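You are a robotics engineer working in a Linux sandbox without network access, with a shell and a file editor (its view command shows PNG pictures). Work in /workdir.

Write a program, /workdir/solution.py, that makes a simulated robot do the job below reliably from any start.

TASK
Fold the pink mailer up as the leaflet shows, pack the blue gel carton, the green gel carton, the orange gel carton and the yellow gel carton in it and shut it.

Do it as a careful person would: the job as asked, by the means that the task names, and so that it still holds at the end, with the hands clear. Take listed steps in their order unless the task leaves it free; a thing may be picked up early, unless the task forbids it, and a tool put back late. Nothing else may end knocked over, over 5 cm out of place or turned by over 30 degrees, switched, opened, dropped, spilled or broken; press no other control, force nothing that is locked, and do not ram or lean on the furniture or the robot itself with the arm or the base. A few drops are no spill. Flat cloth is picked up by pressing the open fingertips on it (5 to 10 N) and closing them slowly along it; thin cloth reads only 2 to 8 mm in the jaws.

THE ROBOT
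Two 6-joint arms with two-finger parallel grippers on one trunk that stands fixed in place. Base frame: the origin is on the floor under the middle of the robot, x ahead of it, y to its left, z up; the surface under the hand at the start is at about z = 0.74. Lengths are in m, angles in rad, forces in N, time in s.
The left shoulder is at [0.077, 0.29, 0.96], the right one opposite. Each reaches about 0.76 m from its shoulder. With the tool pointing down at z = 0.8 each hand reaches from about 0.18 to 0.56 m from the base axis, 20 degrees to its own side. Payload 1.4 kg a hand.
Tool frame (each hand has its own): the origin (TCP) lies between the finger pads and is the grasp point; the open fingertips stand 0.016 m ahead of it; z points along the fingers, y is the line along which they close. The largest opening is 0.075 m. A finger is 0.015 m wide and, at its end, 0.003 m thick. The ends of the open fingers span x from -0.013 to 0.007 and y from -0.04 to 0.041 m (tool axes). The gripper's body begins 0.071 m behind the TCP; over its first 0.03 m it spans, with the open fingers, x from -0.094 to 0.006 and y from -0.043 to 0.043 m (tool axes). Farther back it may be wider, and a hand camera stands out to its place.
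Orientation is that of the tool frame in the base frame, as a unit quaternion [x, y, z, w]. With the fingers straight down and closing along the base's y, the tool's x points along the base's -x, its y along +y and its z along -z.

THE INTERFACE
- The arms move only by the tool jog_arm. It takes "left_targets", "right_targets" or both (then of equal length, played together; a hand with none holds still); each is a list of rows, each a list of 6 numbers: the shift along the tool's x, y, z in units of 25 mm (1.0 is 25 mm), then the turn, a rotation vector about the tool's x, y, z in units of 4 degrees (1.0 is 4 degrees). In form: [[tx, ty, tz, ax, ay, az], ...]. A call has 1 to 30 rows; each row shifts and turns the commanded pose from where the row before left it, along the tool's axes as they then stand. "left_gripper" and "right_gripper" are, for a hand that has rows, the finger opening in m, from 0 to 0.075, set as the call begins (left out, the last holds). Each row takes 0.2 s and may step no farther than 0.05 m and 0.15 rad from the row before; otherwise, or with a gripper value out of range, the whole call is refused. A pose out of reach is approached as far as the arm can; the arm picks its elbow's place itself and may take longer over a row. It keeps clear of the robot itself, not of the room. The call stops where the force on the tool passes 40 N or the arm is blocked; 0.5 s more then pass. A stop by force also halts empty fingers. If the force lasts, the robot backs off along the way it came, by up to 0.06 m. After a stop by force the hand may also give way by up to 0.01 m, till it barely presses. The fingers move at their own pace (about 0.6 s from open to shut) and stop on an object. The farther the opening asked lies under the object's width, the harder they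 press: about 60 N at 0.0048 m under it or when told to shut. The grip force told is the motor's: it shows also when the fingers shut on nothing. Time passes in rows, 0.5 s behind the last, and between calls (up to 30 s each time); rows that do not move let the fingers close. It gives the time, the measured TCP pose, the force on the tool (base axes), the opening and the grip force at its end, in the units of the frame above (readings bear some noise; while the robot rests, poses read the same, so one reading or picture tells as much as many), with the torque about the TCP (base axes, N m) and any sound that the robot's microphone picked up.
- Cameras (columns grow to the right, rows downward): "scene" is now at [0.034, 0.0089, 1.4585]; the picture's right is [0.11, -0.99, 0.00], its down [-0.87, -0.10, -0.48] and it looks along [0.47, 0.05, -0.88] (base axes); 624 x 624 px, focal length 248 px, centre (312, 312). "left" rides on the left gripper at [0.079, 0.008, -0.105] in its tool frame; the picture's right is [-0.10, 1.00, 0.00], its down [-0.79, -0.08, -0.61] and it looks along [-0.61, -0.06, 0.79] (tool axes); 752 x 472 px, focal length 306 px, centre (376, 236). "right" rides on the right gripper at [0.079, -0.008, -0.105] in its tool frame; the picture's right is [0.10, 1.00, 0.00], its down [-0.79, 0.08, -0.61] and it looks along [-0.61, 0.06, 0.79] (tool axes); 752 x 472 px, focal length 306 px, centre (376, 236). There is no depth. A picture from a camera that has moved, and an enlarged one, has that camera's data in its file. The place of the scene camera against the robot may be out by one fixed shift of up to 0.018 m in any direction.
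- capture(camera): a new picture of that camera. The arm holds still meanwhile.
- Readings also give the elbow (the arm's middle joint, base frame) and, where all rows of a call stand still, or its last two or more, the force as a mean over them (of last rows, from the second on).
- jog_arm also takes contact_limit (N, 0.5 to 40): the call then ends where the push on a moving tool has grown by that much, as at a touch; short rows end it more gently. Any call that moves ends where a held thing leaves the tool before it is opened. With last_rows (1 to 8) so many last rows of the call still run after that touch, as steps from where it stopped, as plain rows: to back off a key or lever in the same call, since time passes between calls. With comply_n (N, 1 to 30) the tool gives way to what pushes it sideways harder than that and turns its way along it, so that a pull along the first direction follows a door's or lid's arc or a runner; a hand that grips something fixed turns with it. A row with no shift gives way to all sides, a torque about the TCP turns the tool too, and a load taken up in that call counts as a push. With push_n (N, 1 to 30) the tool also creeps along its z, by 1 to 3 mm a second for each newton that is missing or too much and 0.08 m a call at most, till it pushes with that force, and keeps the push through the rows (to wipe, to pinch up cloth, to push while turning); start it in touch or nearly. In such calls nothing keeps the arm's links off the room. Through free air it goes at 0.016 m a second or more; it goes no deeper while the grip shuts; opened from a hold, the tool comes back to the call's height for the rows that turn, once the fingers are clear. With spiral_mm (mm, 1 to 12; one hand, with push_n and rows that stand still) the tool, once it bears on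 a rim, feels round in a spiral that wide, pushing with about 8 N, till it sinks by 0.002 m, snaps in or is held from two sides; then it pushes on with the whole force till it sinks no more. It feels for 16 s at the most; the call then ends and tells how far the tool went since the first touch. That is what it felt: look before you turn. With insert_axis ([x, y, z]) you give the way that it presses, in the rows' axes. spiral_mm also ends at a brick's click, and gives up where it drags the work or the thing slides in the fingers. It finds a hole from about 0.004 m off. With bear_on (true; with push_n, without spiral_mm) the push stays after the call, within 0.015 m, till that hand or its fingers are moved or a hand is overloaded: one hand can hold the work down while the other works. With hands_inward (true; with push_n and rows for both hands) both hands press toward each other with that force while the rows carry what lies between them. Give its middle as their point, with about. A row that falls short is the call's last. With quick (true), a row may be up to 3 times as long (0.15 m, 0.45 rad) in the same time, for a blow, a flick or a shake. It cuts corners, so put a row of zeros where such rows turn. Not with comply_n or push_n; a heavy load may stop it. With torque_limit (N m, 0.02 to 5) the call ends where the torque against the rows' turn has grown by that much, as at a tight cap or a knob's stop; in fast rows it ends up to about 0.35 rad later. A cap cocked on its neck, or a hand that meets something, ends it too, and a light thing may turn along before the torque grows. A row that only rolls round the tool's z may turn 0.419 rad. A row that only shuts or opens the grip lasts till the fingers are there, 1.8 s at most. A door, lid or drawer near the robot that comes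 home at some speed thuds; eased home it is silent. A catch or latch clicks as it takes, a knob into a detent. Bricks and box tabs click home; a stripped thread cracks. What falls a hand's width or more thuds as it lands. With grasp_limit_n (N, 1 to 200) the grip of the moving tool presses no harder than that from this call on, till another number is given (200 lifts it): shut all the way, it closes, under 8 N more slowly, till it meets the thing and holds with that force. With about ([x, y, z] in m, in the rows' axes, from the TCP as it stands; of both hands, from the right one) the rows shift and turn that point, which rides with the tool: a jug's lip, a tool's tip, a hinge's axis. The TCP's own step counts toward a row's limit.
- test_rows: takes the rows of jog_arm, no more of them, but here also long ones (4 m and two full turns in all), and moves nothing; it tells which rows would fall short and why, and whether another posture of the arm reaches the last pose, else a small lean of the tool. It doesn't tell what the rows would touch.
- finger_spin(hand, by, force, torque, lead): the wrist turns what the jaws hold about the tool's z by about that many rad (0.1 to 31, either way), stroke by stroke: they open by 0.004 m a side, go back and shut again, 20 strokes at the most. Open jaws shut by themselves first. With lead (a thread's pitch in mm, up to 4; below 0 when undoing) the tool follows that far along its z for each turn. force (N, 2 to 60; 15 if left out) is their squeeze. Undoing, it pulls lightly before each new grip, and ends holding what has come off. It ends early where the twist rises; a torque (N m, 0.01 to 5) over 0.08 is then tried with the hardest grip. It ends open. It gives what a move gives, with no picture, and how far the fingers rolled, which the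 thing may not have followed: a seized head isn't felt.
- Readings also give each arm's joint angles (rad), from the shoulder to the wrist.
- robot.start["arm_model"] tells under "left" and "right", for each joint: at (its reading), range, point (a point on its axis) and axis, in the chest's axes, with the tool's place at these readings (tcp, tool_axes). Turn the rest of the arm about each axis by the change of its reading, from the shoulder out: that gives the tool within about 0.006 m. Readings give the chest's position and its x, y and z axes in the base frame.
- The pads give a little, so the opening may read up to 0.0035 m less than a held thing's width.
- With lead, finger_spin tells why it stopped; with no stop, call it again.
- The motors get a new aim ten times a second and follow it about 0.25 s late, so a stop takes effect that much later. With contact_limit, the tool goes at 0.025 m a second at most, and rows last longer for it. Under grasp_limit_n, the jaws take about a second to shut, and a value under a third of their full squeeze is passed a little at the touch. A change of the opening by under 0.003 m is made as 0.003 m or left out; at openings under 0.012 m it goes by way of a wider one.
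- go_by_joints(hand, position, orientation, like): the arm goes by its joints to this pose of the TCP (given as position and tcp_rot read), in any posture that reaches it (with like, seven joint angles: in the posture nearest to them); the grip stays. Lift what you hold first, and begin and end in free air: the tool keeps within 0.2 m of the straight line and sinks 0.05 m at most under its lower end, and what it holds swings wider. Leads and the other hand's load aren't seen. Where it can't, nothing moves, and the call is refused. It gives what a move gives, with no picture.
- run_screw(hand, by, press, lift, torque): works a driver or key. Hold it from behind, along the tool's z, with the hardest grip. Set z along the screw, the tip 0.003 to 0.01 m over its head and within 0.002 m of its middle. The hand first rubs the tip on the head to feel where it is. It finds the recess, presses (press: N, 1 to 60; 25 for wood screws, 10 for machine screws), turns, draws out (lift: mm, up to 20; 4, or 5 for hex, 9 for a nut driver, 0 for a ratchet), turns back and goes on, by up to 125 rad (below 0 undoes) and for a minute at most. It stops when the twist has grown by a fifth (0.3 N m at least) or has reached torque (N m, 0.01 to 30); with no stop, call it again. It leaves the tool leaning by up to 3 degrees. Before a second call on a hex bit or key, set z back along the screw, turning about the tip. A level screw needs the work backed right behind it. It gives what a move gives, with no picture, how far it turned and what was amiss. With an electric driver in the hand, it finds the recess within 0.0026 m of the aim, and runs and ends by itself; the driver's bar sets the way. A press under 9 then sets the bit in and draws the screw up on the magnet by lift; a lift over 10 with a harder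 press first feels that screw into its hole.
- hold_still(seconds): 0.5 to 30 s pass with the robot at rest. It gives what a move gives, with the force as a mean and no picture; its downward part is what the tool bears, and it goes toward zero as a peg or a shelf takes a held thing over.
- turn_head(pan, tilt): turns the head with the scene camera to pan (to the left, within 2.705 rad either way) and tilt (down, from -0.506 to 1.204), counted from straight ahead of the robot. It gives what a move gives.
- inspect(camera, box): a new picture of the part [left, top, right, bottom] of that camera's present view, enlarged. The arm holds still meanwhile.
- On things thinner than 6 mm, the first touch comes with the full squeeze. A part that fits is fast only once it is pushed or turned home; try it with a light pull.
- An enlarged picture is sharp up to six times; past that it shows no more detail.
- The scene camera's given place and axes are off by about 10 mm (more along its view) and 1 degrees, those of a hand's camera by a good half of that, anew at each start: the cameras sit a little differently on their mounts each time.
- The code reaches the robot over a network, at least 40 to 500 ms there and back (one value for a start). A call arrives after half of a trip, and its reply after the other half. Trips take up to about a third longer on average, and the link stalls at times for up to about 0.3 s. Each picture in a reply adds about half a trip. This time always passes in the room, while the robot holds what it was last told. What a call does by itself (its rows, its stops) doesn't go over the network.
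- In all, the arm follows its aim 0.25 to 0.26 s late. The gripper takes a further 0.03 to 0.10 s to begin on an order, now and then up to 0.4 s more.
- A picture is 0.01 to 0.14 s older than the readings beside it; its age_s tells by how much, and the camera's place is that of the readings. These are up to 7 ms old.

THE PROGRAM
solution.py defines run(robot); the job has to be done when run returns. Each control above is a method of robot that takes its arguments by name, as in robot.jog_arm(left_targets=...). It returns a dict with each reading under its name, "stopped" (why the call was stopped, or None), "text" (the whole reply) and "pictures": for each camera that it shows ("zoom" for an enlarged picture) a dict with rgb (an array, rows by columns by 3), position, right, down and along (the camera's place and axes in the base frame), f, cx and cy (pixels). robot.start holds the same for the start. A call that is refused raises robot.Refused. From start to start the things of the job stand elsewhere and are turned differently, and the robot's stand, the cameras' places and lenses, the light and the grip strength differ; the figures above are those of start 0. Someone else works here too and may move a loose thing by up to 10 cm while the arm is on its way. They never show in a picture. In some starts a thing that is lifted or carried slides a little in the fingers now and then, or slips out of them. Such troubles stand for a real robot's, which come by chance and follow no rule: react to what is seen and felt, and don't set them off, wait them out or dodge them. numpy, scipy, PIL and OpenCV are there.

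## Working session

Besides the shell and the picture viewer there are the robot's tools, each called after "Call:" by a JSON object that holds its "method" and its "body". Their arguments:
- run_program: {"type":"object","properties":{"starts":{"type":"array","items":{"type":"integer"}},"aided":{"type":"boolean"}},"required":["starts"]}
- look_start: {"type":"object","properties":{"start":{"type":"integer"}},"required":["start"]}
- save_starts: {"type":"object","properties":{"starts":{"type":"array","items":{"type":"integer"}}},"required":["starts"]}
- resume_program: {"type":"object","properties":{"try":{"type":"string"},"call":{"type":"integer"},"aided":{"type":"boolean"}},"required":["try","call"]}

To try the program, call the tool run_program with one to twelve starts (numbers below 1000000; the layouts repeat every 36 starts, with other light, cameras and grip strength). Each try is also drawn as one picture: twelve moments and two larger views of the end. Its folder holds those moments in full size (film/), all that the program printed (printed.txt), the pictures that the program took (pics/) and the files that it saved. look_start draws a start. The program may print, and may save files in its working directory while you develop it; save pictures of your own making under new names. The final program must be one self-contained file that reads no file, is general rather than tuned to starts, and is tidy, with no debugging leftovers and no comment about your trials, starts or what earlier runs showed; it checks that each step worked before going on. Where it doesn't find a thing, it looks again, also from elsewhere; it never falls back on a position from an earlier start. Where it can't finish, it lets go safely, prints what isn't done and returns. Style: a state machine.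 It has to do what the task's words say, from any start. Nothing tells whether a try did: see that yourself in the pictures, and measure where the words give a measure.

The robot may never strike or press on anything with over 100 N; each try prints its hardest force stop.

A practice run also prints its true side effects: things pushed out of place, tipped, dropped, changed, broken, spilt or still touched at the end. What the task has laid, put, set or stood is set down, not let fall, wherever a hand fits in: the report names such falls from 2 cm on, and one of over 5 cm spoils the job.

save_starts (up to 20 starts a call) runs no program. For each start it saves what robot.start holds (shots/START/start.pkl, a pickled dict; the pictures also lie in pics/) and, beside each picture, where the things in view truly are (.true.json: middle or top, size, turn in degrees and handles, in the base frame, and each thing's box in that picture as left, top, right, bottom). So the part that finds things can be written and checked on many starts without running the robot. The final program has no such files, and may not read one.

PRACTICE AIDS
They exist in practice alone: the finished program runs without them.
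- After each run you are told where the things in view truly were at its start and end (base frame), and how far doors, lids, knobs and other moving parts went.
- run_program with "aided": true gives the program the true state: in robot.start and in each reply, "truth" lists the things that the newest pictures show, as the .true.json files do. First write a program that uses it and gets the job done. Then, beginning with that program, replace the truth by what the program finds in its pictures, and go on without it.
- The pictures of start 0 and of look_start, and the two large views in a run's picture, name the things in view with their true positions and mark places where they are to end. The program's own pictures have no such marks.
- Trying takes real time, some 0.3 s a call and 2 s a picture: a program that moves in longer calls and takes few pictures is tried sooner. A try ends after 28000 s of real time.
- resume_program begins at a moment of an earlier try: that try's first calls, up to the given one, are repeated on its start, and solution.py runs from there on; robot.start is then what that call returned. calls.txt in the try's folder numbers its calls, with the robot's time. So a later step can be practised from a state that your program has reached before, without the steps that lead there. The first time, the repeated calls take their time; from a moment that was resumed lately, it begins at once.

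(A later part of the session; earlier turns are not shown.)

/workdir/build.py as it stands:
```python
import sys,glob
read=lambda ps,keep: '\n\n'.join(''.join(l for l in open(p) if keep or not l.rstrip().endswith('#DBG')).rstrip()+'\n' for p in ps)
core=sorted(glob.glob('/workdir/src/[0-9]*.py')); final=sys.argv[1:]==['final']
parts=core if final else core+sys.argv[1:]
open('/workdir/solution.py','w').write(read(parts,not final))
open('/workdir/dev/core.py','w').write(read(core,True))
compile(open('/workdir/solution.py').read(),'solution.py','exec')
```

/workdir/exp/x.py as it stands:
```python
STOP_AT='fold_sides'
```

```bash
cd /workdir && cat src/38_steps.py src/40_motion.py src/60_hands.py
```

```text
# ---------------------------------------------------------------- the folding steps and their order


def with_holder(track, us, vs):
    count = len(track.stations)
    shapes = [track.stations[k].mailer for k in (0, count // 3, count // 2, count - 5, count - 1)]
    return track, hold_track(shapes, [(u, v) for u in us for v in vs])


class Step(namedtuple('Step', 'kind side name', defaults=(0, None))):
    """One act of folding, on some side of the mailer or on a named panel."""

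    def __str__(self):
        return f"{self.kind} ({self.name or SIDES.get(self.side, 'middle')})"

    def choices(self, angles):
        """The ways to do it: each a track for the working arm and, where the mailer has to be held, one for the other."""
        kind, side, name = self
        away = [-side * u for u in (70, 45, 20)], [-30, 0, 30]
        if kind == 'pry front':
            return [(pry_track(angles, 'front', 63.0, [-90.0, -60, -30, 30, 60, 90], 45 * DEG), None)]
        if kind == 'fold front':
            return [(front_track(angles, lead * DEG, OVERFOLD), None) for lead in (0, 15, 30, 45)]
        if kind == 'pry ear':
            return [(pry_track(angles, name, 62.2, [85.0, 92, 100], 48 * DEG, 12.0), None)]
        if kind == 'raise back':
            return [(back_track(angles, side, 0.0, 62 * DEG), None)]
        if kind == 'fold back':
            return [(back_track(angles, side, lead * DEG, OVERFOLD - DEG), None) for lead in (0, 20)]
        if kind == 'pry side':
            return [(pry_track(angles, name, 60.8, [-12.0, 0, 12], 40 * DEG, 15.0), None),
                    (pry_track(angles, name, 63.6, [-35.0, 35], 40 * DEG, 15.0), None)]
        if kind == 'fold ear':
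            return [with_holder(ear_track(angles, name, 150 * DEG), [-70, -35, 0, 35, 70], [-30, 0, 30])]
        if kind == 'lift side':
            return [with_holder(lift_track(angles, side, steepness), *away) for steepness in (1, 0.85)]
        if kind == 'curl side':
            return [(curl_track(angles, side, 83 * DEG), None)]
        if kind == 'roll first side':
            upright, cinch = {**angles, 'front': 91 * DEG, 'back': 91 * DEG}, cinch_track(angles, -side)
            return [(roll_track(upright, side, steepness), cinch) for steepness in (1, 0.85)]
        if kind == 'roll side':
            return [with_holder(roll_track(angles, side, steepness), *away) for steepness in (1, 0.85)]
        if kind == 'fold tuck':
            return [with_holder(tuck_track(angles, 122 * DEG, lean * DEG), [-70, -35, 0, 35, 70], [-35, -10]) for lean in (32, 42)]
        if kind == 'fold wing':
            return [with_holder(wing_track(angles, side, 148 * DEG), [-35 * side, 0, 35 * side, 70 * side], [-30, 0, 30])]
        return [(closing_track(angles) if kind == 'close' else shut_track(angles), None)]

    def outcome(self):
        """The angles that it is meant to leave."""
        kind, side, name = self
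        outer, top, inner = flap_names(side or 1)
        seated = {outer: 90, top: 82, inner: 98, 'front': 89, 'back': 89}
        degrees = {'pry front': {'front': 23}, 'fold front': {'front': 82}, 'pry ear': {name: 24},
                   'raise back': {name: 30, 'back': 32}, 'fold back': {name: 4, 'back': 80}, 'pry side': {name: 19},
                   'fold ear': {name: 89}, 'lift side': {outer: 51, inner: 19}, 'curl side': {outer: 45, top: 47, inner: 15},
                   'roll first side': seated, 'roll side': seated, 'fold tuck': {'tuck': 66, 'lid': -16},
                   'fold wing': {name: 89}, 'close': {'lid': 90, 'tuck': 90}, 'shut': {'lid': 90, 'tuck': 90}}[kind]
        return {panel: angle * DEG for panel, angle in degrees.items()}


def wall_steps(degrees, tries):
    if degrees['front'] < 72 - 5 * tries[Step('fold front')]:
        return [Step('pry front' if degrees['front'] < 13 else 'fold front')]
    ears = [(side, ear_names(side)[1]) for side in SIDES]
    if degrees['back'] < 72 - 5 * sum(tries[Step('fold back', *ear)] for ear in ears):
        if degrees['back'] > 18:
            return [Step('fold back', *ear) for ear in ears]
        return [Step('raise back', *ear) for ear in ears if degrees[ear[1]] > 13] or [Step('pry ear', *ear) for ear in ears]
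    return []


def side_steps(degrees, tries, seated):
    flat = [side for side in SIDES if degrees[flap_names(side)[0]] < 25 and side not in seated]
    pries = [Step('pry side', side, flap_names(side)[2]) for side in flat if sum(map(degrees.get, flap_names(side))) < 12]
    ears = [[step for step in (Step('fold ear', side, ear_names(side)[wall]) for side in flat)
             if degrees[step.name] < 84 - 4 * tries[step]] for wall in (1, 0)]
    begun = [Step('curl side' if degrees[flap_names(side)[1]] < 30 else 'roll side' if seated else 'roll first side', side)
             for side in SIDES if side not in flat and side not in seated]
    return begun or pries or ears[0] + ears[1] or [Step('lift side', side) for side in flat[:1]]


def lid_steps(degrees, tries):
    if degrees['tuck'] < 50 - 8 * tries[Step('fold tuck')]:
        return [Step('fold tuck')]
    wings = [Step('fold wing', side, f'{name} wing') for side, name in SIDES.items()]
    return [step for step in wings if degrees[step.name] < 84 - 4 * tries[step]]
# ---------------------------------------------------------------- moving the arms

FLEX_PER_NM = np.array([0, 0, 0, 0.6, 0.6, 0.6]) * DEG
MOST_BIAS = np.array([0.06, 0.06, 0.06, 0.12, 0.12, 0.08])
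STICTION = np.array([0.26, 0.70, 0.44, 0.41, 0.44, 0.40]) * DEG


class Arm:
    """One arm. Postures are true joint angles: the readings corrected by what its camera has shown."""

    def __init__(self, name, side):
        self.name, self.side = name, side
        self.offsets = np.zeros(6)
        self.reading = self.mount = self.command = self.aim = self.load = None
        self.gap = self.opening = 75.0
        self.lean, self.bias = np.zeros(6), np.zeros(6)
        self.adrift = True

    def read(self, reply):
        angles = reply[self.name + '_joint angles']
        self.reading = np.array([-self.side * angles[0], angles[1], angles[3], angles[4],
                                 self.side * (angles[5] - np.pi / 2), -self.side * angles[6]])
        self.gap = 1000 * reply[self.name + '_finger_gap']

    def true(self, reading):
        return reading + self.offsets - FLEX_PER_NM * gravity_load(reading)

    def as_read(self, q):
        return q - self.offsets + FLEX_PER_NM * gravity_load(q)

    @property
    def q(self):
        return self.true(self.reading)

    @property
    def pose(self):
        return tool_pose(self.q, self.side)

    @property
    def lag(self):
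        """From where the fingertips are to where they are meant to be."""
        tcp, axes = tool_pose(self.aim, self.side)
        return tcp + axes @ TIP - self.point()

    def point(self, spot=TIP):
        tcp, axes = self.pose
        return tcp + axes @ spot

    def posture(self, point, axes, spot=TIP):
        """The posture that brings a spot of the tool to a point."""
        return joints_for(point - apply(axes, spot), axes, self.side)

    def balls(self):
        return arm_balls(self.q, self.side, self.gap)

    def camera(self, q):
        """The place and axes of the hand's camera in some postures."""
        tcp, axes = tool_pose(q, self.side)
        return tcp + axes @ self.mount[0], axes @ self.mount[1]

    def commands(self, path, force=None, spot=TIP):
        """Commands that take the soft, sticking joints along a path while a spot of the tool pushes with a force."""
        leans = []
        for step in np.diff(np.vstack([self.aim, path]), axis=0):
            self.lean = np.clip(self.lean + step / (0.08 * DEG), -1, 1)
            leans.append(self.lean)
        self.aim = path[-1]
        commands = self.as_read(path) + STICTION * np.array(leans) + self.bias
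        if force is not None:
            rates = spot_rates(path, self.side, np.reshape(spot, (-1, 1, 3)))
            commands = commands + apply(rates, np.asarray(force, float)) / STIFFNESS
        return commands

    def correct(self):
        """Push harder toward where the arm is meant to be, up to a limit."""
        error = self.aim - self.q
        self.bias = np.clip(self.bias + error - np.clip(error, -0.1 * DEG, 0.1 * DEG), -MOST_BIAS, MOST_BIAS)

    def rows_to(self, commands):
        """Rows of jog_arm that lead from the present command through the given ones."""
        places, axes = tool_pose(np.vstack([self.command, commands]), self.side)
        back = np.swapaxes(axes[:-1], 1, 2)
        return np.c_[apply(back, np.diff(places, axis=0)) / 25, turn_vector(back @ axes[1:]) / (4 * DEG)].tolist()


class Body:
    """Both arms and the link to the robot."""

    def __init__(self, robot):
        self.robot = robot
        self.arms = self.left, self.right = Arm('left', 1), Arm('right', -1)
        self.heard = ''
        self.log = []  #DBG
        self.take(robot.start)
        for arm in self.arms:
            arm.command, arm.aim = arm.reading, arm.q

    def other(self, arm):
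        return self.arms[arm is self.left]

    def take(self, reply):
        self.reply = reply
        self.heard += reply.get('heard') or ''
        for arm in self.arms:
            arm.read(reply)
            self.log.append((arm.name, arm.command, arm.reading, reply['t'], reply.get('stopped')))  #DBG

    def anchor(self, arm, reading):
        """Give the arm an absolute command, so that the rows start from a known pose."""
        tcp, axes = tool_pose(reading, arm.side)
        arm.command, arm.adrift = reading, False
        self.take(self.robot.go_by_joints(hand=arm.name, position=(tcp / 1000).tolist(),
                                          orientation=Rotation.from_matrix(axes).as_quat().tolist()))
        arm.aim = arm.true(reading)

    def move(self, arm, path, force=None, spot=TIP, **options):
        self.send({arm: arm.commands(np.atleast_2d(path), force, spot)}, **options)

    def wait(self, seconds):
        self.take(self.robot.hold_still(seconds=seconds))

    def settle(self, arm, tolerance=0.7):
        """Nudge a free arm until its readings are where it is meant to be."""
        for _ in range(4):
            error = arm.aim - arm.q
            if np.linalg.norm(error * JOINT_REACH) < 1.5 * tolerance:
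                break
            wrong = abs(error * JOINT_REACH) > tolerance / 2
            lean = np.where(wrong, np.sign(error), arm.lean)
            step = wrong * error + 0.85 * STICTION * (lean - arm.lean)
            arm.lean = lean
            self.send({arm: np.array([arm.command + step] * 2)})

    def send(self, commands, **options):
        """Play joint commands (one a row) for one or both arms."""
        count = max(map(len, commands.values()))
        commands = {arm: rows[np.minimum(np.arange(count), len(rows) - 1)] for arm, rows in commands.items()}
        sizes = np.max([np.linalg.norm(np.reshape(arm.rows_to(rows), (-1, 2, 3)), axis=2).max(1)
                        for arm, rows in commands.items()], axis=0)
        clock = np.r_[0, np.cumsum(np.floor(sizes / 1.8) + 1)]
        ticks = np.arange(1, clock[-1] + 1)
        commands = {arm: np.stack([np.interp(ticks, clock, column) for column in np.vstack([arm.command, rows]).T], 1)
                    for arm, rows in commands.items()}
        first = 0
        while first < len(ticks):
            call, parts = dict(options), {arm: rows[first:first + 30] for arm, rows in commands.items()}
            for arm, part in parts.items():
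                call[arm.name + '_targets'], call[arm.name + '_gripper'] = arm.rows_to(part), arm.opening / 1000
                arm.command = part[-1]
            self.take(self.robot.jog_arm(**call))
            stopped, first = self.reply['stopped'], first + 30
            if stopped or 'short by' in self.reply['text']:
                for arm in commands:
                    arm.command, arm.adrift = arm.reading, True
                if not stopped or 'left the tool' not in stopped or any(arm.load is not None for arm in commands):
                    for arm in commands:
                        arm.aim = arm.q
                    raise Trouble(f"the arm was stopped: {stopped or self.reply['text']}")
                first += int(re.search(r'row (\d+)', stopped)[1]) - 31


def timed(path, scene, side, gap):
    """Postures along a path, one for each row; the rows are the shorter, the nearer the arm is to something."""
    fine = np.vstack([path[0]] + [joint_line(a, b, 5.0) for a, b in zip(path, path[1:])])
    step = np.clip(0.5 * minimum_filter1d(scene.room(fine[1:], side, gap, 80.0), 15), 9.0, 40.0)
    places, axes = tool_pose(fine, side)
    turns = np.linalg.norm(turn_vector(np.swapaxes(axes[:-1], 1, 2) @ axes[1:]), axis=1)
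    cost = np.maximum(np.linalg.norm(np.diff(places, axis=0), axis=1) / step, turns / np.minimum(0.11, step / 150))
    clock = np.r_[0, np.cumsum(cost + 1e-9)]
    ticks = np.linspace(0, clock[-1], int(clock[-1]) + 2)[1:]
    return np.stack([np.interp(ticks, clock, column) for column in fine.T], 1)


def straight(corners, side, step, turn_step=3 * DEG):
    """Postures, one for each row, that take the fingertips along straight lines through some postures.

    Also gives for each how many corners lie behind it.
    """
    tcp, axes = tool_pose(np.asarray(corners), side)
    tips, turns = tcp + axes @ TIP, turn_vector(np.swapaxes(axes[:-1], 1, 2) @ axes[1:])
    rows = np.maximum(np.linalg.norm(np.diff(tips, axis=0), axis=1) / step, np.linalg.norm(turns, axis=1) / turn_step)
    clock = np.r_[0, np.cumsum(rows + 1e-6)]
    progress = np.interp(np.linspace(0, clock[-1], int(clock[-1]) + 2)[1:], clock, np.arange(len(tips)))
    k = np.minimum(progress.astype(int), len(turns) - 1)
    share = (progress - k)[:, None]
    axes = axes[k] @ turn(turns[k] * share)
    path = joints_for(tips[k] + share * (tips[k + 1] - tips[k]) - axes @ TIP, axes, side)
    return np.where(np.isnan(path), np.asarray(corners)[k + 1], path), progress


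def between(values, progress):
    values = np.asarray(values, float)
    return np.stack([np.interp(progress, np.arange(len(values)), column) for column in values.T], -1)
# ---------------------------------------------------------------- carrying out the tracks

PARKED = np.array([1.2, 0.1, 1.7, 1.3, 0.0, 0.0])


class Hands:
    """Takes the arms along their plans."""

    def __init__(self, body):
        self.body, self.mailer, self.table, self.busy = body, None, Table(), []

    def arm(self, plan):
        return self.body.arms[plan.side < 0]

    def go(self, arm, q, room=32.0):
        scene = Scene(self.mailer, self.table, self.body.other(arm).balls())
        self.body.move(arm, timed(find_path(scene, arm.side, arm.opening, arm.aim, q, room), scene, arm.side, arm.opening))

    def park(self, arm):
        parked = PARKED * (arm.side, 1, 1, 1, 1, 1)
        if abs(arm.aim - parked).max() > 0.05:
            self.go(arm, parked)

    def slide(self, arm, corners, step=8.0, **options):
        """Take the fingertips along straight lines from where they are through some postures."""
        self.body.move(arm, straight([arm.aim, *corners], arm.side, step)[0], **options)

    def stay(self, arm, rows, force=None, spot=TIP, **options):
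        self.body.move(arm, [arm.aim] * rows, force, spot, **options)

    def draw_back(self, arm, distance):
        tcp, axes = tool_pose(arm.aim, arm.side)
        q = joints_for(tcp - distance * axes[:, 2], axes, arm.side)
        q = [q for q in (q, joints_for(tcp + distance * UP, axes, arm.side)) if joint_room(q) > 0]
        self.slide(arm, q[:1] or [arm.aim - (0, distance / 400, 0, 0, 0, 0)])

    def approach(self, plan):
        """Bring an arm to the first station of its plan."""
        arm = self.arm(plan)
        if arm not in self.busy:
            self.busy.append(arm)
            arm.opening = plan.track.stations[0].gap
            self.go(arm, plan.q[0])
        return arm

    def reach(self, plan):
        """Bring an arm to the second station of its plan."""
        arm = self.approach(plan)
        self.slide(arm, plan.q[1:2], grasp_limit_n=200)
        self.body.settle(arm)
        return arm

    def pry(self, plan):
        """Lift a flat panel by its edge far enough to leave it standing off the table."""
        arm, body, facts = self.reach(plan), self.body, plan.track.facts
        panel, width, inner = PANELS[facts['name']], facts['width'], facts['inner'][plan.ways[0]]
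        tcp, axes = tool_pose(plan.q[2], arm.side)
        rolls = np.arange(0, facts['top'] + BOARD / width, 1.5 * DEG)
        path = arm.posture(tcp + axes @ (TIP + inner),
                           turn(np.multiply.outer(rolls, self.mailer.way(panel.parent, panel.axis))) @ axes, TIP + inner)
        presses = np.outer(pry_press(facts['squeeze'], rolls), -UP)
        press = presses[0]
        body.move(arm, [plan.q[2]] * 3, press / 4, TIP - 0.3 * inner)
        arm.opening = width - 1
        self.stay(arm, 2, press / 4, TIP - 0.3 * inner)
        self.stay(arm, 4, np.outer([0.4, 0.7, 1, 1], press), TIP + 0.2 * inner)
        arm.opening = width - 16
        self.stay(arm, 4, press, TIP + 0.2 * inner, grasp_limit_n=facts['squeeze'])
        self.stay(arm, 3, press, TIP + np.outer([0.5, 0.8, 1], inner))
        self.note('shut', arm)  #DBG
        for part in np.array_split(np.arange(len(path)), 3):
            if arm.gap > arm.opening + 0.8:
                body.move(arm, path[part], presses[part], TIP + inner)
                press = presses[part[-1]]
                self.note('roll', arm)  #DBG
        if arm.gap > arm.opening + 0.8:
            body.wait(6)
        self.stay(arm, 5, np.outer([0.8, 0.6, 0.4, 0.2, 0.1], press), TIP + inner)
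        arm.opening = min(arm.gap + 6, 75.0)
        self.stay(arm, 2)
        self.draw_back(arm, 35.0)
        self.note('off', arm)  #DBG

    def pushes(self, plan, first, last, step=4.0):
        """Postures, forces and their spots for the rows from one station of a plan to another."""
        stations, ways = plan.track.stations[first:last + 1], plan.ways[first:last + 1]
        path, progress = straight(plan.q[np.r_[first:last + 1, last]], plan.side, step, step * 0.6 * DEG)
        forces = [np.zeros(3) if station.force is None else self.mailer.axes @ station.force for station in stations]
        return path, between(forces, progress), between([s.spot[way] for s, way in zip(stations, ways)], progress)

    def follow(self, plan, first, last, **options):
        self.body.move(self.arm(plan), *self.pushes(plan, first, last), **options)
        self.note('at %d' % last, self.arm(plan))  #DBG

    def steer(self, plan, first, last, rows=5):
        """Follow stations in short moves, and after each make up for what the card has pushed the arm aside."""
        arm, (path, forces, spots) = self.arm(plan), self.pushes(plan, first, last)
        start, end = (plan.track.stations[k].gap for k in (first, last))
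        count = min(len(path), max(1 + len(path) // (rows + 1), int(abs(end - start) / 5)))
        for part in np.array_split(np.arange(len(path)), count):
            gap = start + (end - start) * (part.mean() + 1) / len(path)
            arm.opening = 0.0 if gap < 6 else max(gap, 12.5)
            self.body.move(arm, path[part], forces[part], spots[part])
            arm.correct()
        self.note('at %d' % last, arm)  #DBG

    def relax(self, arm):
        for share in (0.5, 0.0):
            arm.bias = share * arm.bias
            self.stay(arm, 1)

    def pinch(self, arm, q, force=200):
        """Shut the fingers on a panel while going to a posture."""
        arm.opening = 0.0
        self.body.move(arm, np.r_[np.linspace(arm.aim, q, 4)[1:], [q] * 3], grasp_limit_n=force)
        self.note('pinch', arm)  #DBG
        if not 0.3 * BOARD < arm.gap < 3 * BOARD:
            raise Trouble('the fingers missed the card')

    def overfold(self, plan, force=200):
        """Pinch a wall and fold it far over, wait till its crease has given, bring it back and let go."""
        arm, top = self.reach(plan), len(plan.q) - 6
        self.pinch(arm, plan.q[2], force)
        for k in range(2, top, 2):
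            self.follow(plan, k, min(k + 2, top))
        self.body.wait(9)
        self.note('held', arm, True)  #DBG
        self.follow(plan, top, top + 4)
        arm.opening = plan.track.stations[-1].gap
        self.stay(arm, 2)
        self.slide(arm, plan.q[-1:])
        self.note('off', arm)  #DBG

    def hold(self, plan):
        """Press the mailer down, and follow the stations that are left with the same force."""
        arm, stations = self.reach(plan), plan.track.stations
        force, spot = stations[2].force, stations[2].spot[plan.ways[2]]
        self.slide(arm, plan.q[2:3], 4.0)
        self.note('touch', arm)  #DBG
        self.stay(arm, 6, np.outer([0.15, 0.3, 0.5, 0.75, 1, 1], force), spot)
        self.note('hold', arm)  #DBG
        for k in range(3, len(stations) - 1):
            force = force + np.clip(0.2 * arm.lag * (1, 1, 0), -1, 1)
            arm.opening = stations[k].gap
            self.body.move(arm, plan.q[k], force, spot)
            self.note('cinch', arm)  #DBG

    def unhold(self, plan):
        arm, station = self.arm(plan), plan.track.stations[2]
        self.stay(arm, 5, np.outer([0.75, 0.5, 0.3, 0.15, 0], station.force), station.spot[plan.ways[2]])
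        self.slide(arm, plan.q[-1:])

    def work(self, action, plan, holder=None):
        """Carry out a plan, with the other hand holding the mailer if there is a plan for that."""
        if holder:
            self.hold(holder)
        self.mailer = self.mailer.folded(plan.track.stations[0].mailer.angles)
        result = action(plan)
        self.mailer = self.mailer.folded(plan.track.stations[-1].mailer.angles)
        if holder:
            self.unhold(holder)
        return result

    def stroke(self, plan):
        """Push a panel far over with the fingertips and wait till its crease has given."""
        arm, top = self.reach(plan), len(plan.q) - 5
        for k in range(1, top, 3):
            self.steer(plan, k, min(k + 3, top))
        for _ in range(3):
            self.body.wait(2)
            arm.correct()
            self.stay(arm, 1, *[part[-1] for part in self.pushes(plan, top, top)[1:]])
        self.note('held', arm, True)  #DBG
        self.steer(plan, top, top + 3)
        self.relax(arm)
        self.slide(arm, plan.q[-1:])

    def roll(self, plan):
        """Roll a side flap over the ears and squeeze the double wall till its tabs have clicked."""
        arm, stations, self.body.heard = self.reach(plan), plan.track.stations, ''
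        for k in range(1, len(stations) - 4):
            self.steer(plan, k, k + 1)
            if np.linalg.norm(arm.lag) > 15:
                raise Trouble('the side wall is stuck')
        self.relax(arm)
        for squeeze in (6, 9, 6):
            if self.body.heard.count('click') < 2:
                self.seat(plan, squeeze)
        arm.opening = stations[-1].gap
        self.stay(arm, 2)
        self.slide(arm, plan.q[-2:])
        return self.body.heard.count('click') >= 2

    def seat(self, plan, squeeze):
        """Squeeze a double wall flat, then stroke it downward with a light grip."""
        arm, press = self.arm(plan), plan.track.stations[-3].force
        arm.opening = 0.0
        self.stay(arm, 4, grasp_limit_n=200)
        self.note('squeezed', arm)  #DBG
        self.stay(arm, 4, grasp_limit_n=squeeze)
        self.body.move(arm, np.linspace(arm.aim, plan.q[-3], 5)[1:], np.outer([0.4, 0.7, 1, 1], press))
        self.stay(arm, 4, np.outer([1, 0.7, 0.3, 0], press))
        self.note('seated', arm)  #DBG
        arm.opening = plan.track.stations[-1].gap
        self.stay(arm, 2)
        self.slide(arm, plan.q[-2:-1], grasp_limit_n=200)

    def close(self, plan):
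        """Bring the lid down with its tuck flap bent in, and press it home."""
        arm, home = self.reach(plan), len(plan.q) - 3
        for k in range(1, home):
            self.steer(plan, k, k + 1)
        self.body.wait(10)
        self.note('held', arm, True)  #DBG
        self.steer(plan, home, home + 1)
        self.relax(arm)
        self.slide(arm, plan.q[-1:])

    def drag(self, plan, end):
        """Slide the mailer over the table, by its front wall or by pressing on it."""
        arm, push = self.reach(plan), plan.track.stations[2].force
        if push is None:
            self.pinch(arm, plan.q[2])
            self.slide(arm, plan.q[3:-2], 6.0)
            self.body.settle(arm)
        else:
            self.slide(arm, plan.q[2:3], 4.0)
            self.stay(arm, 3, np.outer([0.4, 0.8, 1], push))
            path = straight(plan.q[2:-2], arm.side, 6.0)[0]
            for part in np.array_split(path, 1 + len(path) // 7) + [path[-1:]] * 2:
                self.body.move(arm, part, push)
                push = np.r_[np.clip(push + 0.15 * arm.lag, -5, 5)[:2], push[2]]
            self.note('pushed', arm)  #DBG
            self.stay(arm, 3, np.outer([0.6, 0.3, 0], push))
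        self.mailer, arm.opening = end, plan.track.stations[-1].gap
        self.stay(arm, 2)
        self.note('dragged', arm)  #DBG
        self.slide(arm, plan.q[-1:])

    def rake(self, plan):
        """Draw a carton sideways."""
        arm = self.reach(plan)
        self.slide(arm, plan.q[2:4], 3.0)
        self.body.settle(arm)
        self.slide(arm, plan.q[4:], 6.0)

    def carry(self, plan):
        """Take a carton, bring it to its place and set it down."""
        arm, stations, facts, way = self.arm(plan), plan.track.stations, plan.track.facts, plan.ways[0]
        load = np.c_[(CARTON_BALLS[:, :3] - facts['spot'][way]) @ facts['grip'][way] + TIP, CARTON_BALLS[:, 3]]
        scene = Scene(self.mailer, self.table, self.body.other(arm).balls(), load)
        path = timed(find_path(scene, arm.side, CARTON[1], plan.q[2], plan.q[3], 22.0), scene, arm.side, CARTON[1])
        self.slide(arm, plan.q[1:2], 5.0)
        self.body.settle(arm)
        arm.opening = 0.0
        self.stay(arm, 10, grasp_limit_n=CARTON_GRIP)
        self.note('grip', arm)  #DBG
        self.check_grip(arm)
        arm.load = load
        self.slide(arm, plan.q[2:3], 6.0)
        self.check_grip(arm)
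        self.body.move(arm, path)
        self.slide(arm, plan.q[4:5], 6.0)
        self.body.settle(arm)
        self.note('above', arm)  #DBG
        self.check_grip(arm)
        self.slide(arm, plan.q[5:6], 4.0)
        self.stay(arm, 2)
        self.note('down', arm)  #DBG
        arm.load, arm.opening = None, arm.gap + stations[5].gap - CARTON[1]
        self.stay(arm, 3)
        self.slide(arm, plan.q[6:], 6.0)

    @staticmethod
    def grips(arm):
        return CARTON[1] - 6 < arm.gap < CARTON[1] + 5

    def check_grip(self, arm):
        if not self.grips(arm):
            raise Trouble('the carton is not in the fingers')

    def let_go(self):
        """Set down what a hand holds, take all force off the card and draw the hands back, the last one to work first."""
        while self.busy:
            arm = self.busy.pop()
            load, arm.load, arm.bias, arm.aim = arm.load, None, np.zeros(6), arm.q
            self.stay(arm, 3)
            if load is not None and self.grips(arm):
                tcp, axes = arm.pose
                lower = joints_for(tcp - UP * (placed(load, tcp, axes)[:, 2].min() - TABLE - CARTON[2] / 2), axes, arm.side)
                if joint_room(lower) > 0:
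                    with contextlib.suppress(Trouble):
                        self.slide(arm, [lower], 4.0, contact_limit=6)
            arm.opening = min(arm.gap + 10, 75.0)
            self.stay(arm, 3)
            self.draw_back(arm, 40.0)

    def clear(self):
        """Take both hands away from the mailer, beginning with the one that came last."""
        for arm in self.busy[::-1] + list(self.body.arms):
            self.park(arm)
            if arm.adrift:
                self.body.anchor(arm, arm.command)
        self.busy = []
```

```bash
cd /workdir && echo "STOP_AT=None" > exp/x.py && python3 build.py exp/lab.py exp/x.py && cat src/50_sight.py src/52_find_card.py src/54_find_things.py
```

```text
# ---------------------------------------------------------------- pictures

PLATFORM = np.array([(x, y, z) for x in (-110, 30, 175) for y in range(-440, 441, 20) for z in (TABLE + 60, 900)], float)


def camera_of(picture):
    """The place and axes of a picture's camera as the robot tells them."""
    axes = np.array([picture['right'], picture['down'], picture['along']], float).T
    return 1000 * np.array(picture['position'], float), Rotation.from_matrix(axes).as_matrix()


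class View:
    """A picture, its camera's place and axes, and the part of it that the arms hide."""

    def __init__(self, picture, camera, arms=()):
        self.place, self.axes = camera
        self.focal, self.centre = picture['f'], np.array([picture['cx'], picture['cy']]) - 0.5
        self.rgb = np.asarray(picture['rgb'], 'f4')
        red, green, blue = np.moveaxis(np.log(cv2.GaussianBlur(self.rgb, (0, 0), 0.8) + 12), -1, 0)
        self.red, self.blue, self.light = red - green, blue - green, (red + green + blue) / 3
        self.pink = self.red + self.blue
        self.open = np.pad(np.ones(np.subtract(red.shape, 6), 'f4'), 3)
        for x, y, z, radius in arms:
            self.hide_ball(np.array([x, y, z]), radius)
        self.hide(PLATFORM)

    def hide(self, corners):
        """Rule out the part of the picture that a convex body covers."""
        corners = corners[(corners - self.place) @ self.axes[:, 2] > 8]
        if len(corners) > 2:
            cv2.fillConvexPoly(self.open, cv2.convexHull(self.pixels(corners).astype('i4')), 0)

    def hide_ball(self, middle, radius):
        distance = np.linalg.norm(middle - self.place)
        if distance > 1.2 * radius:
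            around = np.linspace(0, 2 * np.pi, 16)
            ring = np.c_[np.cos(around), np.sin(around), 0 * around] @ tool_axes(middle - self.place, (0.1, 1, 0.2)).T
            self.hide(middle + ring * radius / np.sqrt(1 - (radius / distance) ** 2))

    def seen_from(self, place, axes):
        view = copy.copy(self)
        view.place, view.axes = place, axes
        return view

    def pixels(self, points):
        local = (points - self.place) @ self.axes
        return self.centre + self.focal * local[..., :2] / np.maximum(local[..., 2:], 1e-3)

    def rays(self, pixels):
        return np.concatenate([(pixels - self.centre) / self.focal, np.ones(pixels.shape[:-1] + (1,))], -1) @ self.axes.T

    def on_level(self, points, height=TABLE):
        """The points at some height that lie behind or before some points."""
        rays = points - self.place
        return self.place + rays * (height - self.place[2]) / np.minimum(rays[..., 2:], -1e-6)

    def from_above(self, *layers):
        """Some layers of the picture, laid out on the cells of the ground."""
        pixels = self.pixels(Ground.POINTS)
        return [self.at(layer, pixels) for layer in layers]

    @staticmethod
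    def at(layer, pixels):
        return map_coordinates(layer, [pixels[..., 1], pixels[..., 0]], order=1)


class Ground:
    """A grid of cells over the table."""

    CELL, CORNER, SHAPE = 4.0, np.array([0.0, -900.0]), (275, 450)
    POINTS = np.dstack([CORNER + CELL * np.moveaxis(np.indices(SHAPE), 0, -1), np.full(SHAPE, TABLE)])

    @classmethod
    def cells(cls, points):
        return (points[..., :2] - cls.CORNER) / cls.CELL

    @classmethod
    def index(cls, points):
        cells = np.clip(np.round(cls.cells(points)).astype(int), 0, np.subtract(cls.SHAPE, 1))
        return cells[..., 0], cells[..., 1]

    @classmethod
    def at(cls, layer, points):
        return layer[cls.index(points)]

    @classmethod
    def fill(cls, polygons):
        """The cells under some convex polygons."""
        mask = np.zeros(cls.SHAPE, 'u1')
        for polygon in polygons:
            corners = np.round(8 * cls.cells(polygon)[:, ::-1]).astype('i4')
            cv2.fillConvexPoly(mask, cv2.convexHull(corners), 1, shift=3)
        return mask


def grown(mask, cells):
    """A mask grown by some cells, or shrunk where their number is negative."""
    disc = cv2.getStructuringElement(cv2.MORPH_ELLIPSE, (2 * abs(cells) + 1,) * 2)
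    return (cv2.dilate if cells > 0 else cv2.erode)(mask.astype('u1'), disc) > 0
# ---------------------------------------------------------------- finding the mailer in pictures

NAMES = list(PANELS)
CORNERS = np.array([panel.outline[np.arange(11) % len(panel.outline)] for panel in PANELS.values()])


def edge_samples():
    """Points round each panel, off the thumb notch and the tabs: panel, point, outward way, and whether it is cut there."""
    flat, samples = Mailer(np.zeros(3), np.eye(3)), []
    for index, (name, panel) in enumerate(PANELS.items()):
        for a, b, normal in zip(panel.outline, np.roll(panel.outline, -1, 0), panel.normals):
            count = int(np.linalg.norm(b - a) / 5)
            for point in a + np.outer((np.arange(count) + 0.5) / max(count, 1), b - a):
                u, v = abs(point[:2])
                if not (name == 'front' and u < 14 and v > 100 or u > 238 and 20 < v < 51):
                    samples.append((index, point, normal))
    panels, points, normals = map(np.array, zip(*samples))
    return panels, points, normals, np.min([flat.distance(name, points + normals) for name in PANELS], axis=0) > 0.1 - BOARD / 2


EDGE_PANEL, EDGE_POINT, EDGE_NORMAL, EDGE_IS_CUT = edge_samples()


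def frames_of(mailer):
    return [np.array(part) for part in zip(*(mailer.frames[name] for name in NAMES))]


def corners_of(mailer):
    origins, axes = frames_of(mailer)
    return origins[:, None] + CORNERS @ np.swapaxes(axes, 1, 2)


def card_depth(mailer, eye, rays):
    """How many of their lengths some rays go before they meet the card; infinite where they miss it."""
    corners, normals = corners_of(mailer) - eye, frames_of(mailer)[1][:, :, 2]
    offsets = (corners[:, 0] * normals).sum(1)[:, None]
    fences = np.cross(corners[:, :-1], corners[:, 1:]) * np.sign(offsets)[:, :, None]
    inside = (fences.astype('f4') @ rays.T.astype('f4')).min(1) > 0
    return np.where(inside, abs(offsets / (normals @ rays.T + 1e-12)), np.inf).min(0)


def outline_marks(mailer, view):
    """The samples at which the pink should end in a view: their panels, flat points, pixels and outward ways there."""
    origins, axes = frames_of(mailer)
    axes = axes[EDGE_PANEL]
    middles, out, face = origins[EDGE_PANEL] + apply(axes, EDGE_POINT), apply(axes, EDGE_NORMAL), axes[:, :, 2]
    sight = unit(middles - view.place)
    facing = (sight * face).sum(1)
    lift = -np.sign(facing) * np.where(EDGE_IS_CUT | ((sight * out).sum(1) > 0), 1, -1) * BOARD / 2
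    points = middles + lift[:, None] * face
    pixels = view.pixels(points)
    along, outward = (view.pixels(points + way) - pixels for way in (np.cross(face, out), out))
    normals = unit(along[:, ::-1] * (1, -1))
    normals *= np.sign((normals * outward).sum(1))[:, None]
    good = np.flatnonzero((abs(facing) > 0.12) & (view.at(view.open, pixels) > 0.99))
    good = good[card_depth(mailer, view.place, points[good] - view.place) > 1]
    scale = np.linalg.norm(along[good], axis=1, keepdims=True)
    good = good[np.isinf(card_depth(mailer, view.place, view.rays(pixels[good] + (2 + 3 * scale) * normals[good])))]
    return EDGE_PANEL[good], EDGE_POINT[good] + np.outer(lift[good], UP), pixels[good], normals[good]


def strongest(response, steps, reach):
    """For each row the place and height of its highest peak, with a liking for near ones."""
    peaks = (response[:, 1:-1] >= response[:, :-2]) & (response[:, 1:-1] >= response[:, 2:])
    best = 1 + (peaks * response[:, 1:-1] * np.exp(-0.5 * (steps[1:-1] / reach) ** 2)).argmax(1)
    before, peak, after = (response[np.arange(len(best)), best + k] for k in (-1, 0, 1))
    shift = 0.25 * (after - before) / np.maximum(2 * peak - before - after, 1e-6)
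    return steps[best] + shift, peak * peaks[np.arange(len(best)), best - 1]


def measure_outline(mailer, view, reach):
    """Where the pink does end near each mark: panel, flat point, outward way, place along that way, and if found."""
    panels, points, pixels, normals = outline_marks(mailer, view)
    steps = np.arange(-reach - 3, reach + 3.1, 0.5)
    lines = pixels[:, None] + steps[:, None] * normals[:, None]
    pink, clear = view.at(view.pink, lines), view.at(view.open, lines) > 0.99
    shift, height = strongest((pink[:, :-4] - pink[:, 4:]) * clear[:, :-4] * clear[:, 4:], steps[2:-2], reach)
    return panels, points, normals, (pixels * normals).sum(1) + shift, height > 0.1


def agreement(mailer, view, reach=5):
    """How many of the marks have an edge nearby, and how many don't."""
    found = measure_outline(mailer, view, reach)[-1]
    return found.sum(), (~found).sum()


def fit_edges(model, spread, reaches):
    """Fit the numbers of a model, which gives the mailer and the views, to the card's edges.

    Gives the numbers, their covariance, and how many of the marks lie on an edge and how many don't.
    """
    spread = np.asarray(spread, float)
    x = np.zeros(len(spread))

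    def misses(numbers):
        mailer, views = model(numbers * spread)
        origins, axes = frames_of(mailer)
        return np.concatenate([(view.pixels(origins[panels] + apply(axes[panels], points)) * normals).sum(1) - targets
                               for view, (panels, points, normals, targets, _) in zip(views, marks)])

    for reach in reaches:
        mailer, views = model(x * spread)
        marks = [measure_outline(mailer, view, reach) for view in views]
        found, miss, start, scale = np.concatenate([mark[-1] for mark in marks]), misses(x), x, max(reach / 4, 1.0)
        rates = np.array([misses(x + step) - miss for step in 1e-3 * np.eye(len(x))]).T / 1e-3
        for width in (2, 1.4, 1, 1):
            now = miss + rates @ (x - start)
            weights = found / (1 + (now / (width * scale)) ** 2) ** 2 / scale ** 2
            information = rates.T @ (weights[:, None] * rates) + np.eye(len(x))
            x = x - np.linalg.solve(information, rates.T @ (weights * now) + x)
    good = found & (abs(misses(x)) < 1.5)
    return x * spread, np.linalg.inv(information) * np.outer(spread, spread), (good.sum(), (~good).sum())


def pivot_of(place, axes):
    """The point about which a camera is taken to be turned; for a hand's camera it lies near the fingertips."""
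    return place + 130 * axes[..., 2]


def shifted(mailer, x):
    return Mailer.lying(*(mailer.place[:2] + x[:2]), mailer.heading + x[2], mailer.angles)


def fit_camera(mailer, view, spread, reaches, loose=1e-3):
    """The mailer and the view with its camera put where the outline shows it to be, and how well that is known."""
    pivot = pivot_of(view.place, view.axes)

    def model(x):
        rotation = turn(x[3:6])
        return shifted(mailer, x[6:]), [view.seen_from(pivot + x[:3] + rotation @ (view.place - pivot), rotation @ view.axes)]

    x, covariance, counts = fit_edges(model, np.r_[np.repeat(spread, 3), loose * np.array([50, 50, 0.1])], reaches)
    return model(x)[0], model(x)[1][0], covariance[:6, :6], counts


def search_mailer(view, mailer, turns):
    """The mailer shifted, and turned by one of some angles, so that its shape covers the pink of a wide view best."""
    pink, blue, light, clear = view.from_above(view.pink, view.blue, view.light, view.open)
    wood = (clear > 0.99) & (blue < np.percentile(blue[clear > 0.99], 12))
    least = np.median(pink[wood]) + np.interp(light, [5.25, 5.5], [0.3, 0.13])
    evidence = np.pad(np.clip((pink - least) / 0.08, -1, 1) * clear, 60).astype('f4')
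    best = -np.inf, mailer
    for angle in turns:
        tried = Mailer.lying(*mailer.place[:2], mailer.heading + angle, mailer.angles)
        shadow = view.on_level(corners_of(tried))
        away = np.r_[Ground.POINTS[137, 225, :2] - (shadow.min((0, 1)) + shadow.max((0, 1)))[:2] / 2, 0]
        shape = Ground.fill(shadow + away)[57:218, 145:306]
        scores = cv2.matchTemplate(evidence, (2.0 * shape - grown(shape, 8)).astype('f4'), cv2.TM_CCORR)
        cell = np.unravel_index(scores.argmax(), scores.shape)
        if scores[cell] / shape.sum() > best[0]:
            shift = away[:2] + Ground.CELL * (np.array(cell) + 20 - (137, 225))
            share = 1 - (corners_of(tried)[..., 2].mean() - TABLE) / (view.place[2] - TABLE)
            best = scores[cell] / shape.sum(), Mailer.lying(*(tried.place[:2] + share * shift), tried.heading, tried.angles)
    return best[::-1]
# ---------------------------------------------------------------- finding the cartons and mapping the table

COLOURS = ['blue', 'green', 'orange', 'yellow']
CUBE = np.array([(x, y, z) for x in (-1, 1) for y in (-1, 1) for z in (-1, 1)], float)
COMPASS = np.c_[np.cos(np.arange(40) * np.pi / 20), np.sin(np.arange(40) * np.pi / 20)]
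TRAY = np.array([290.0, 130.0, 8.0])


def box_corners(block):
    return block.middle + (CUBE * block.half) @ block.axes.T


def wood_colour(views, mailer):
    """The red and the blue of the table round the flat mailer, as one camera shows them."""
    ring, samples = mailer.point('base', (EDGE_POINT + 20 * EDGE_NORMAL)[EDGE_IS_CUT]), []
    for view in views:
        pixels = view.pixels(ring)
        pixels = pixels[(view.at(view.open, pixels) > 0.99) & (view.at(view.light, pixels) < 5.45)]
        samples.append([view.at(view.red, pixels), view.at(view.blue, pixels)])
    return np.median(np.hstack(samples + [[[0.2] * 9, [-0.33] * 9]]), axis=1)


def colour_mask(view, wood, colour):
    red, blue = view.red - wood[0], view.blue - wood[1]
    return (view.open > 0) & {'blue': (red < -0.5) & (blue > 0.4),
                              'green': (red < -0.55) & (blue < -0.1),
                              'orange': (red > 0.12) & (blue < -0.1) & (red - blue > 0.34),
                              'yellow': (red > -0.42) & (red < -0.03) & (blue < -0.32)}[colour]


def colour_patch(view, wood, colour):
    """The pixels of a colour that lie together as those of one carton do, or None."""
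    mask = colour_mask(view, wood, colour)
    pixels = np.argwhere(mask)[:, ::-1].astype(float)
    places = view.on_level(view.place + view.rays(pixels), TABLE + 30)
    scale = np.linalg.norm(places - view.place, axis=1) / view.focal
    solid = grown(mask, -1)[mask] * (scale < 1500 / view.focal) * scale ** 2
    if solid.sum() < 40:
        return None
    tries = places[solid > 0][::1 + np.count_nonzero(solid) // 60]
    middle = max(tries, key=lambda place: solid @ (np.linalg.norm(places - place, axis=1) < 50))
    parts = cv2.connectedComponents(grown(mask, 1).astype('u1'))[1][mask]
    near = np.linalg.norm(places - middle, axis=1) < 95
    return pixels[near & (np.bincount(parts, near * scale ** 2)[parts] > 15)]


def find_carton(view, wood, colour, level, mailer):
    """A carton that lies on some level, fitted to the hull of its colour, and how far (mm) the fit is off; or None."""
    pixels = colour_patch(view, wood, colour)
    if pixels is None or len(pixels) < 8:
        return None
    extents, height = (pixels @ COMPASS.T).max(0) + 0.3, level + CARTON[2] / 2
    middle = view.on_level(view.place + view.rays((pixels.min(0) + pixels.max(0)) / 2), height)
    scale = np.linalg.norm(middle - view.place) / view.focal

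    def misses(x):
        corners = np.array([x[0], x[1], height]) + (CUBE * CARTON / 2) @ about(2, x[2] / 40).T
        reach = view.pixels(corners) @ COMPASS.T
        short = (reach.max(0) - extents) * scale
        clear = view.at(view.open, view.pixels(corners)) * (card_depth(mailer, view.place, corners - view.place) > 0.995)
        return np.where(short > 0, short * (0.1 + 0.6 * clear[reach.argmax(0)]), short)

    best = min((least_squares(misses, [*middle[:2], 40 * heading], loss='cauchy', f_scale=1.5, xtol=1e-4)
                for heading in np.arange(4) * np.pi / 4), key=lambda fit: fit.cost)
    return Block((*best.x[:2], height), CARTON, best.x[2] / 40), np.percentile(abs(best.fun), 75)


def tray_under(cartons):
    """The board on which the row of cartons lies at first."""
    middles = np.array([carton.middle[:2] for carton in cartons])
    along = np.linalg.svd(middles - middles.mean(0))[2][0]
    return Block((*middles.mean(0), TABLE + TRAY[2] / 2), TRAY, np.arctan2(along[1], along[0]))


class Table:
    """How far the table goes and what stands on it. Whatever hides it is taken to be as high as the view allows."""

    TOPS, LAYER = [15.0, 40.0, 70.0, 110.0, 160.0, 220.0, 300.0], 6.0

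    def __init__(self):
        self.tray, self.cartons = None, {}
        self.inside = np.full(Ground.SHAPE, 1e3)
        self.field = np.full((70,) + Ground.SHAPE, 1e3, 'f2')

    @property
    def blocks(self):
        return [block for block in (self.tray, *self.cartons.values()) if block]

    def holding(self, cartons):
        """The same table with other cartons on it."""
        table = copy.copy(self)
        table.cartons = cartons
        return table

    def survey(self, view, wood, mailer):
        red, blue, light, clear = view.from_above(view.red, view.blue, view.light, view.open)
        card = grown(Ground.fill(view.on_level(corners_of(mailer))), 3)
        known = card | grown(Ground.fill([view.on_level(box_corners(block)) for block in self.blocks]), 3)
        alike = (abs(red - wood[0]) < 0.15) & (abs(blue - wood[1]) < 0.12)
        glaring = (light > 5.35) & (blue < wood[1] + 0.3)
        even = np.hypot(*np.gradient(cv2.GaussianBlur(light, (0, 0), 0.7))) < 0.036
        bare = grown(grown((alike | glaring) & even & (clear > 0.99) | card, -2), 2)
        parts = cv2.connectedComponents(bare.astype('u1'), connectivity=4)[1]
        bare = grown(parts == np.bincount(parts[card]).argmax(), 2)
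        top = Ground.fill([Ground.POINTS[bare & ~grown(card, 2)]]) > 0
        self.inside = self.spread(~top) - self.spread(top)
        bare |= grown(grown(alike, -3), 4)
        heights = self.heights(view, ~grown(grown(bare | known | (clear < 0.99), 3), -3), self.inside > 14)
        levels = np.arange(len(self.field))[:, None, None] * self.LAYER
        self.field[:] = 1e3
        for low, high in zip([0.0] + self.TOPS, self.TOPS):
            self.field = np.minimum(self.field, np.hypot(self.spread(heights > low), np.maximum(levels - high, 0)).astype('f2'))
        self.dbg = bare, top, heights  #DBG

    @staticmethod
    def spread(mask):
        """The distance of each cell from a mask."""
        return np.minimum(Ground.CELL * cv2.distanceTransform((~mask).astype('u1'), cv2.DIST_L2, 5), 1e3)

    @staticmethod
    def heights(view, taken, top):
        """For each taken cell that lies on or behind the table, the height of the ray that ends where the free ones begin.

        No thing is taken to be over 150 high at its very rim.
        """
        foot, drop = view.place * (1, 1, 0), view.place[2] - TABLE
        heights, behind, going = np.zeros(Ground.SHAPE), top.copy(), taken.copy()
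        for share in np.linspace(0.99, 0.55, 45):
            behind |= Ground.at(top, foot + (Ground.POINTS - foot) * share)
            heights[going] = drop * (1 - share)
            going &= Ground.at(taken, foot + (Ground.POINTS - foot) / share)
        return np.minimum(heights, 150 + 1.5 * Table.spread(~taken)) * behind

    def room(self, balls):
        layer = np.clip((balls[..., 2] - TABLE) / self.LAYER, 0, len(self.field) - 1).astype(int)
        room = self.field[(layer, *Ground.index(balls))] - balls[..., 3]
        for block in self.blocks:
            room = np.minimum(room, block.room(balls))
        return room

    def support(self, points):
        """How far some points lie inside the table's edge."""
        return Ground.at(self.inside, points)
```

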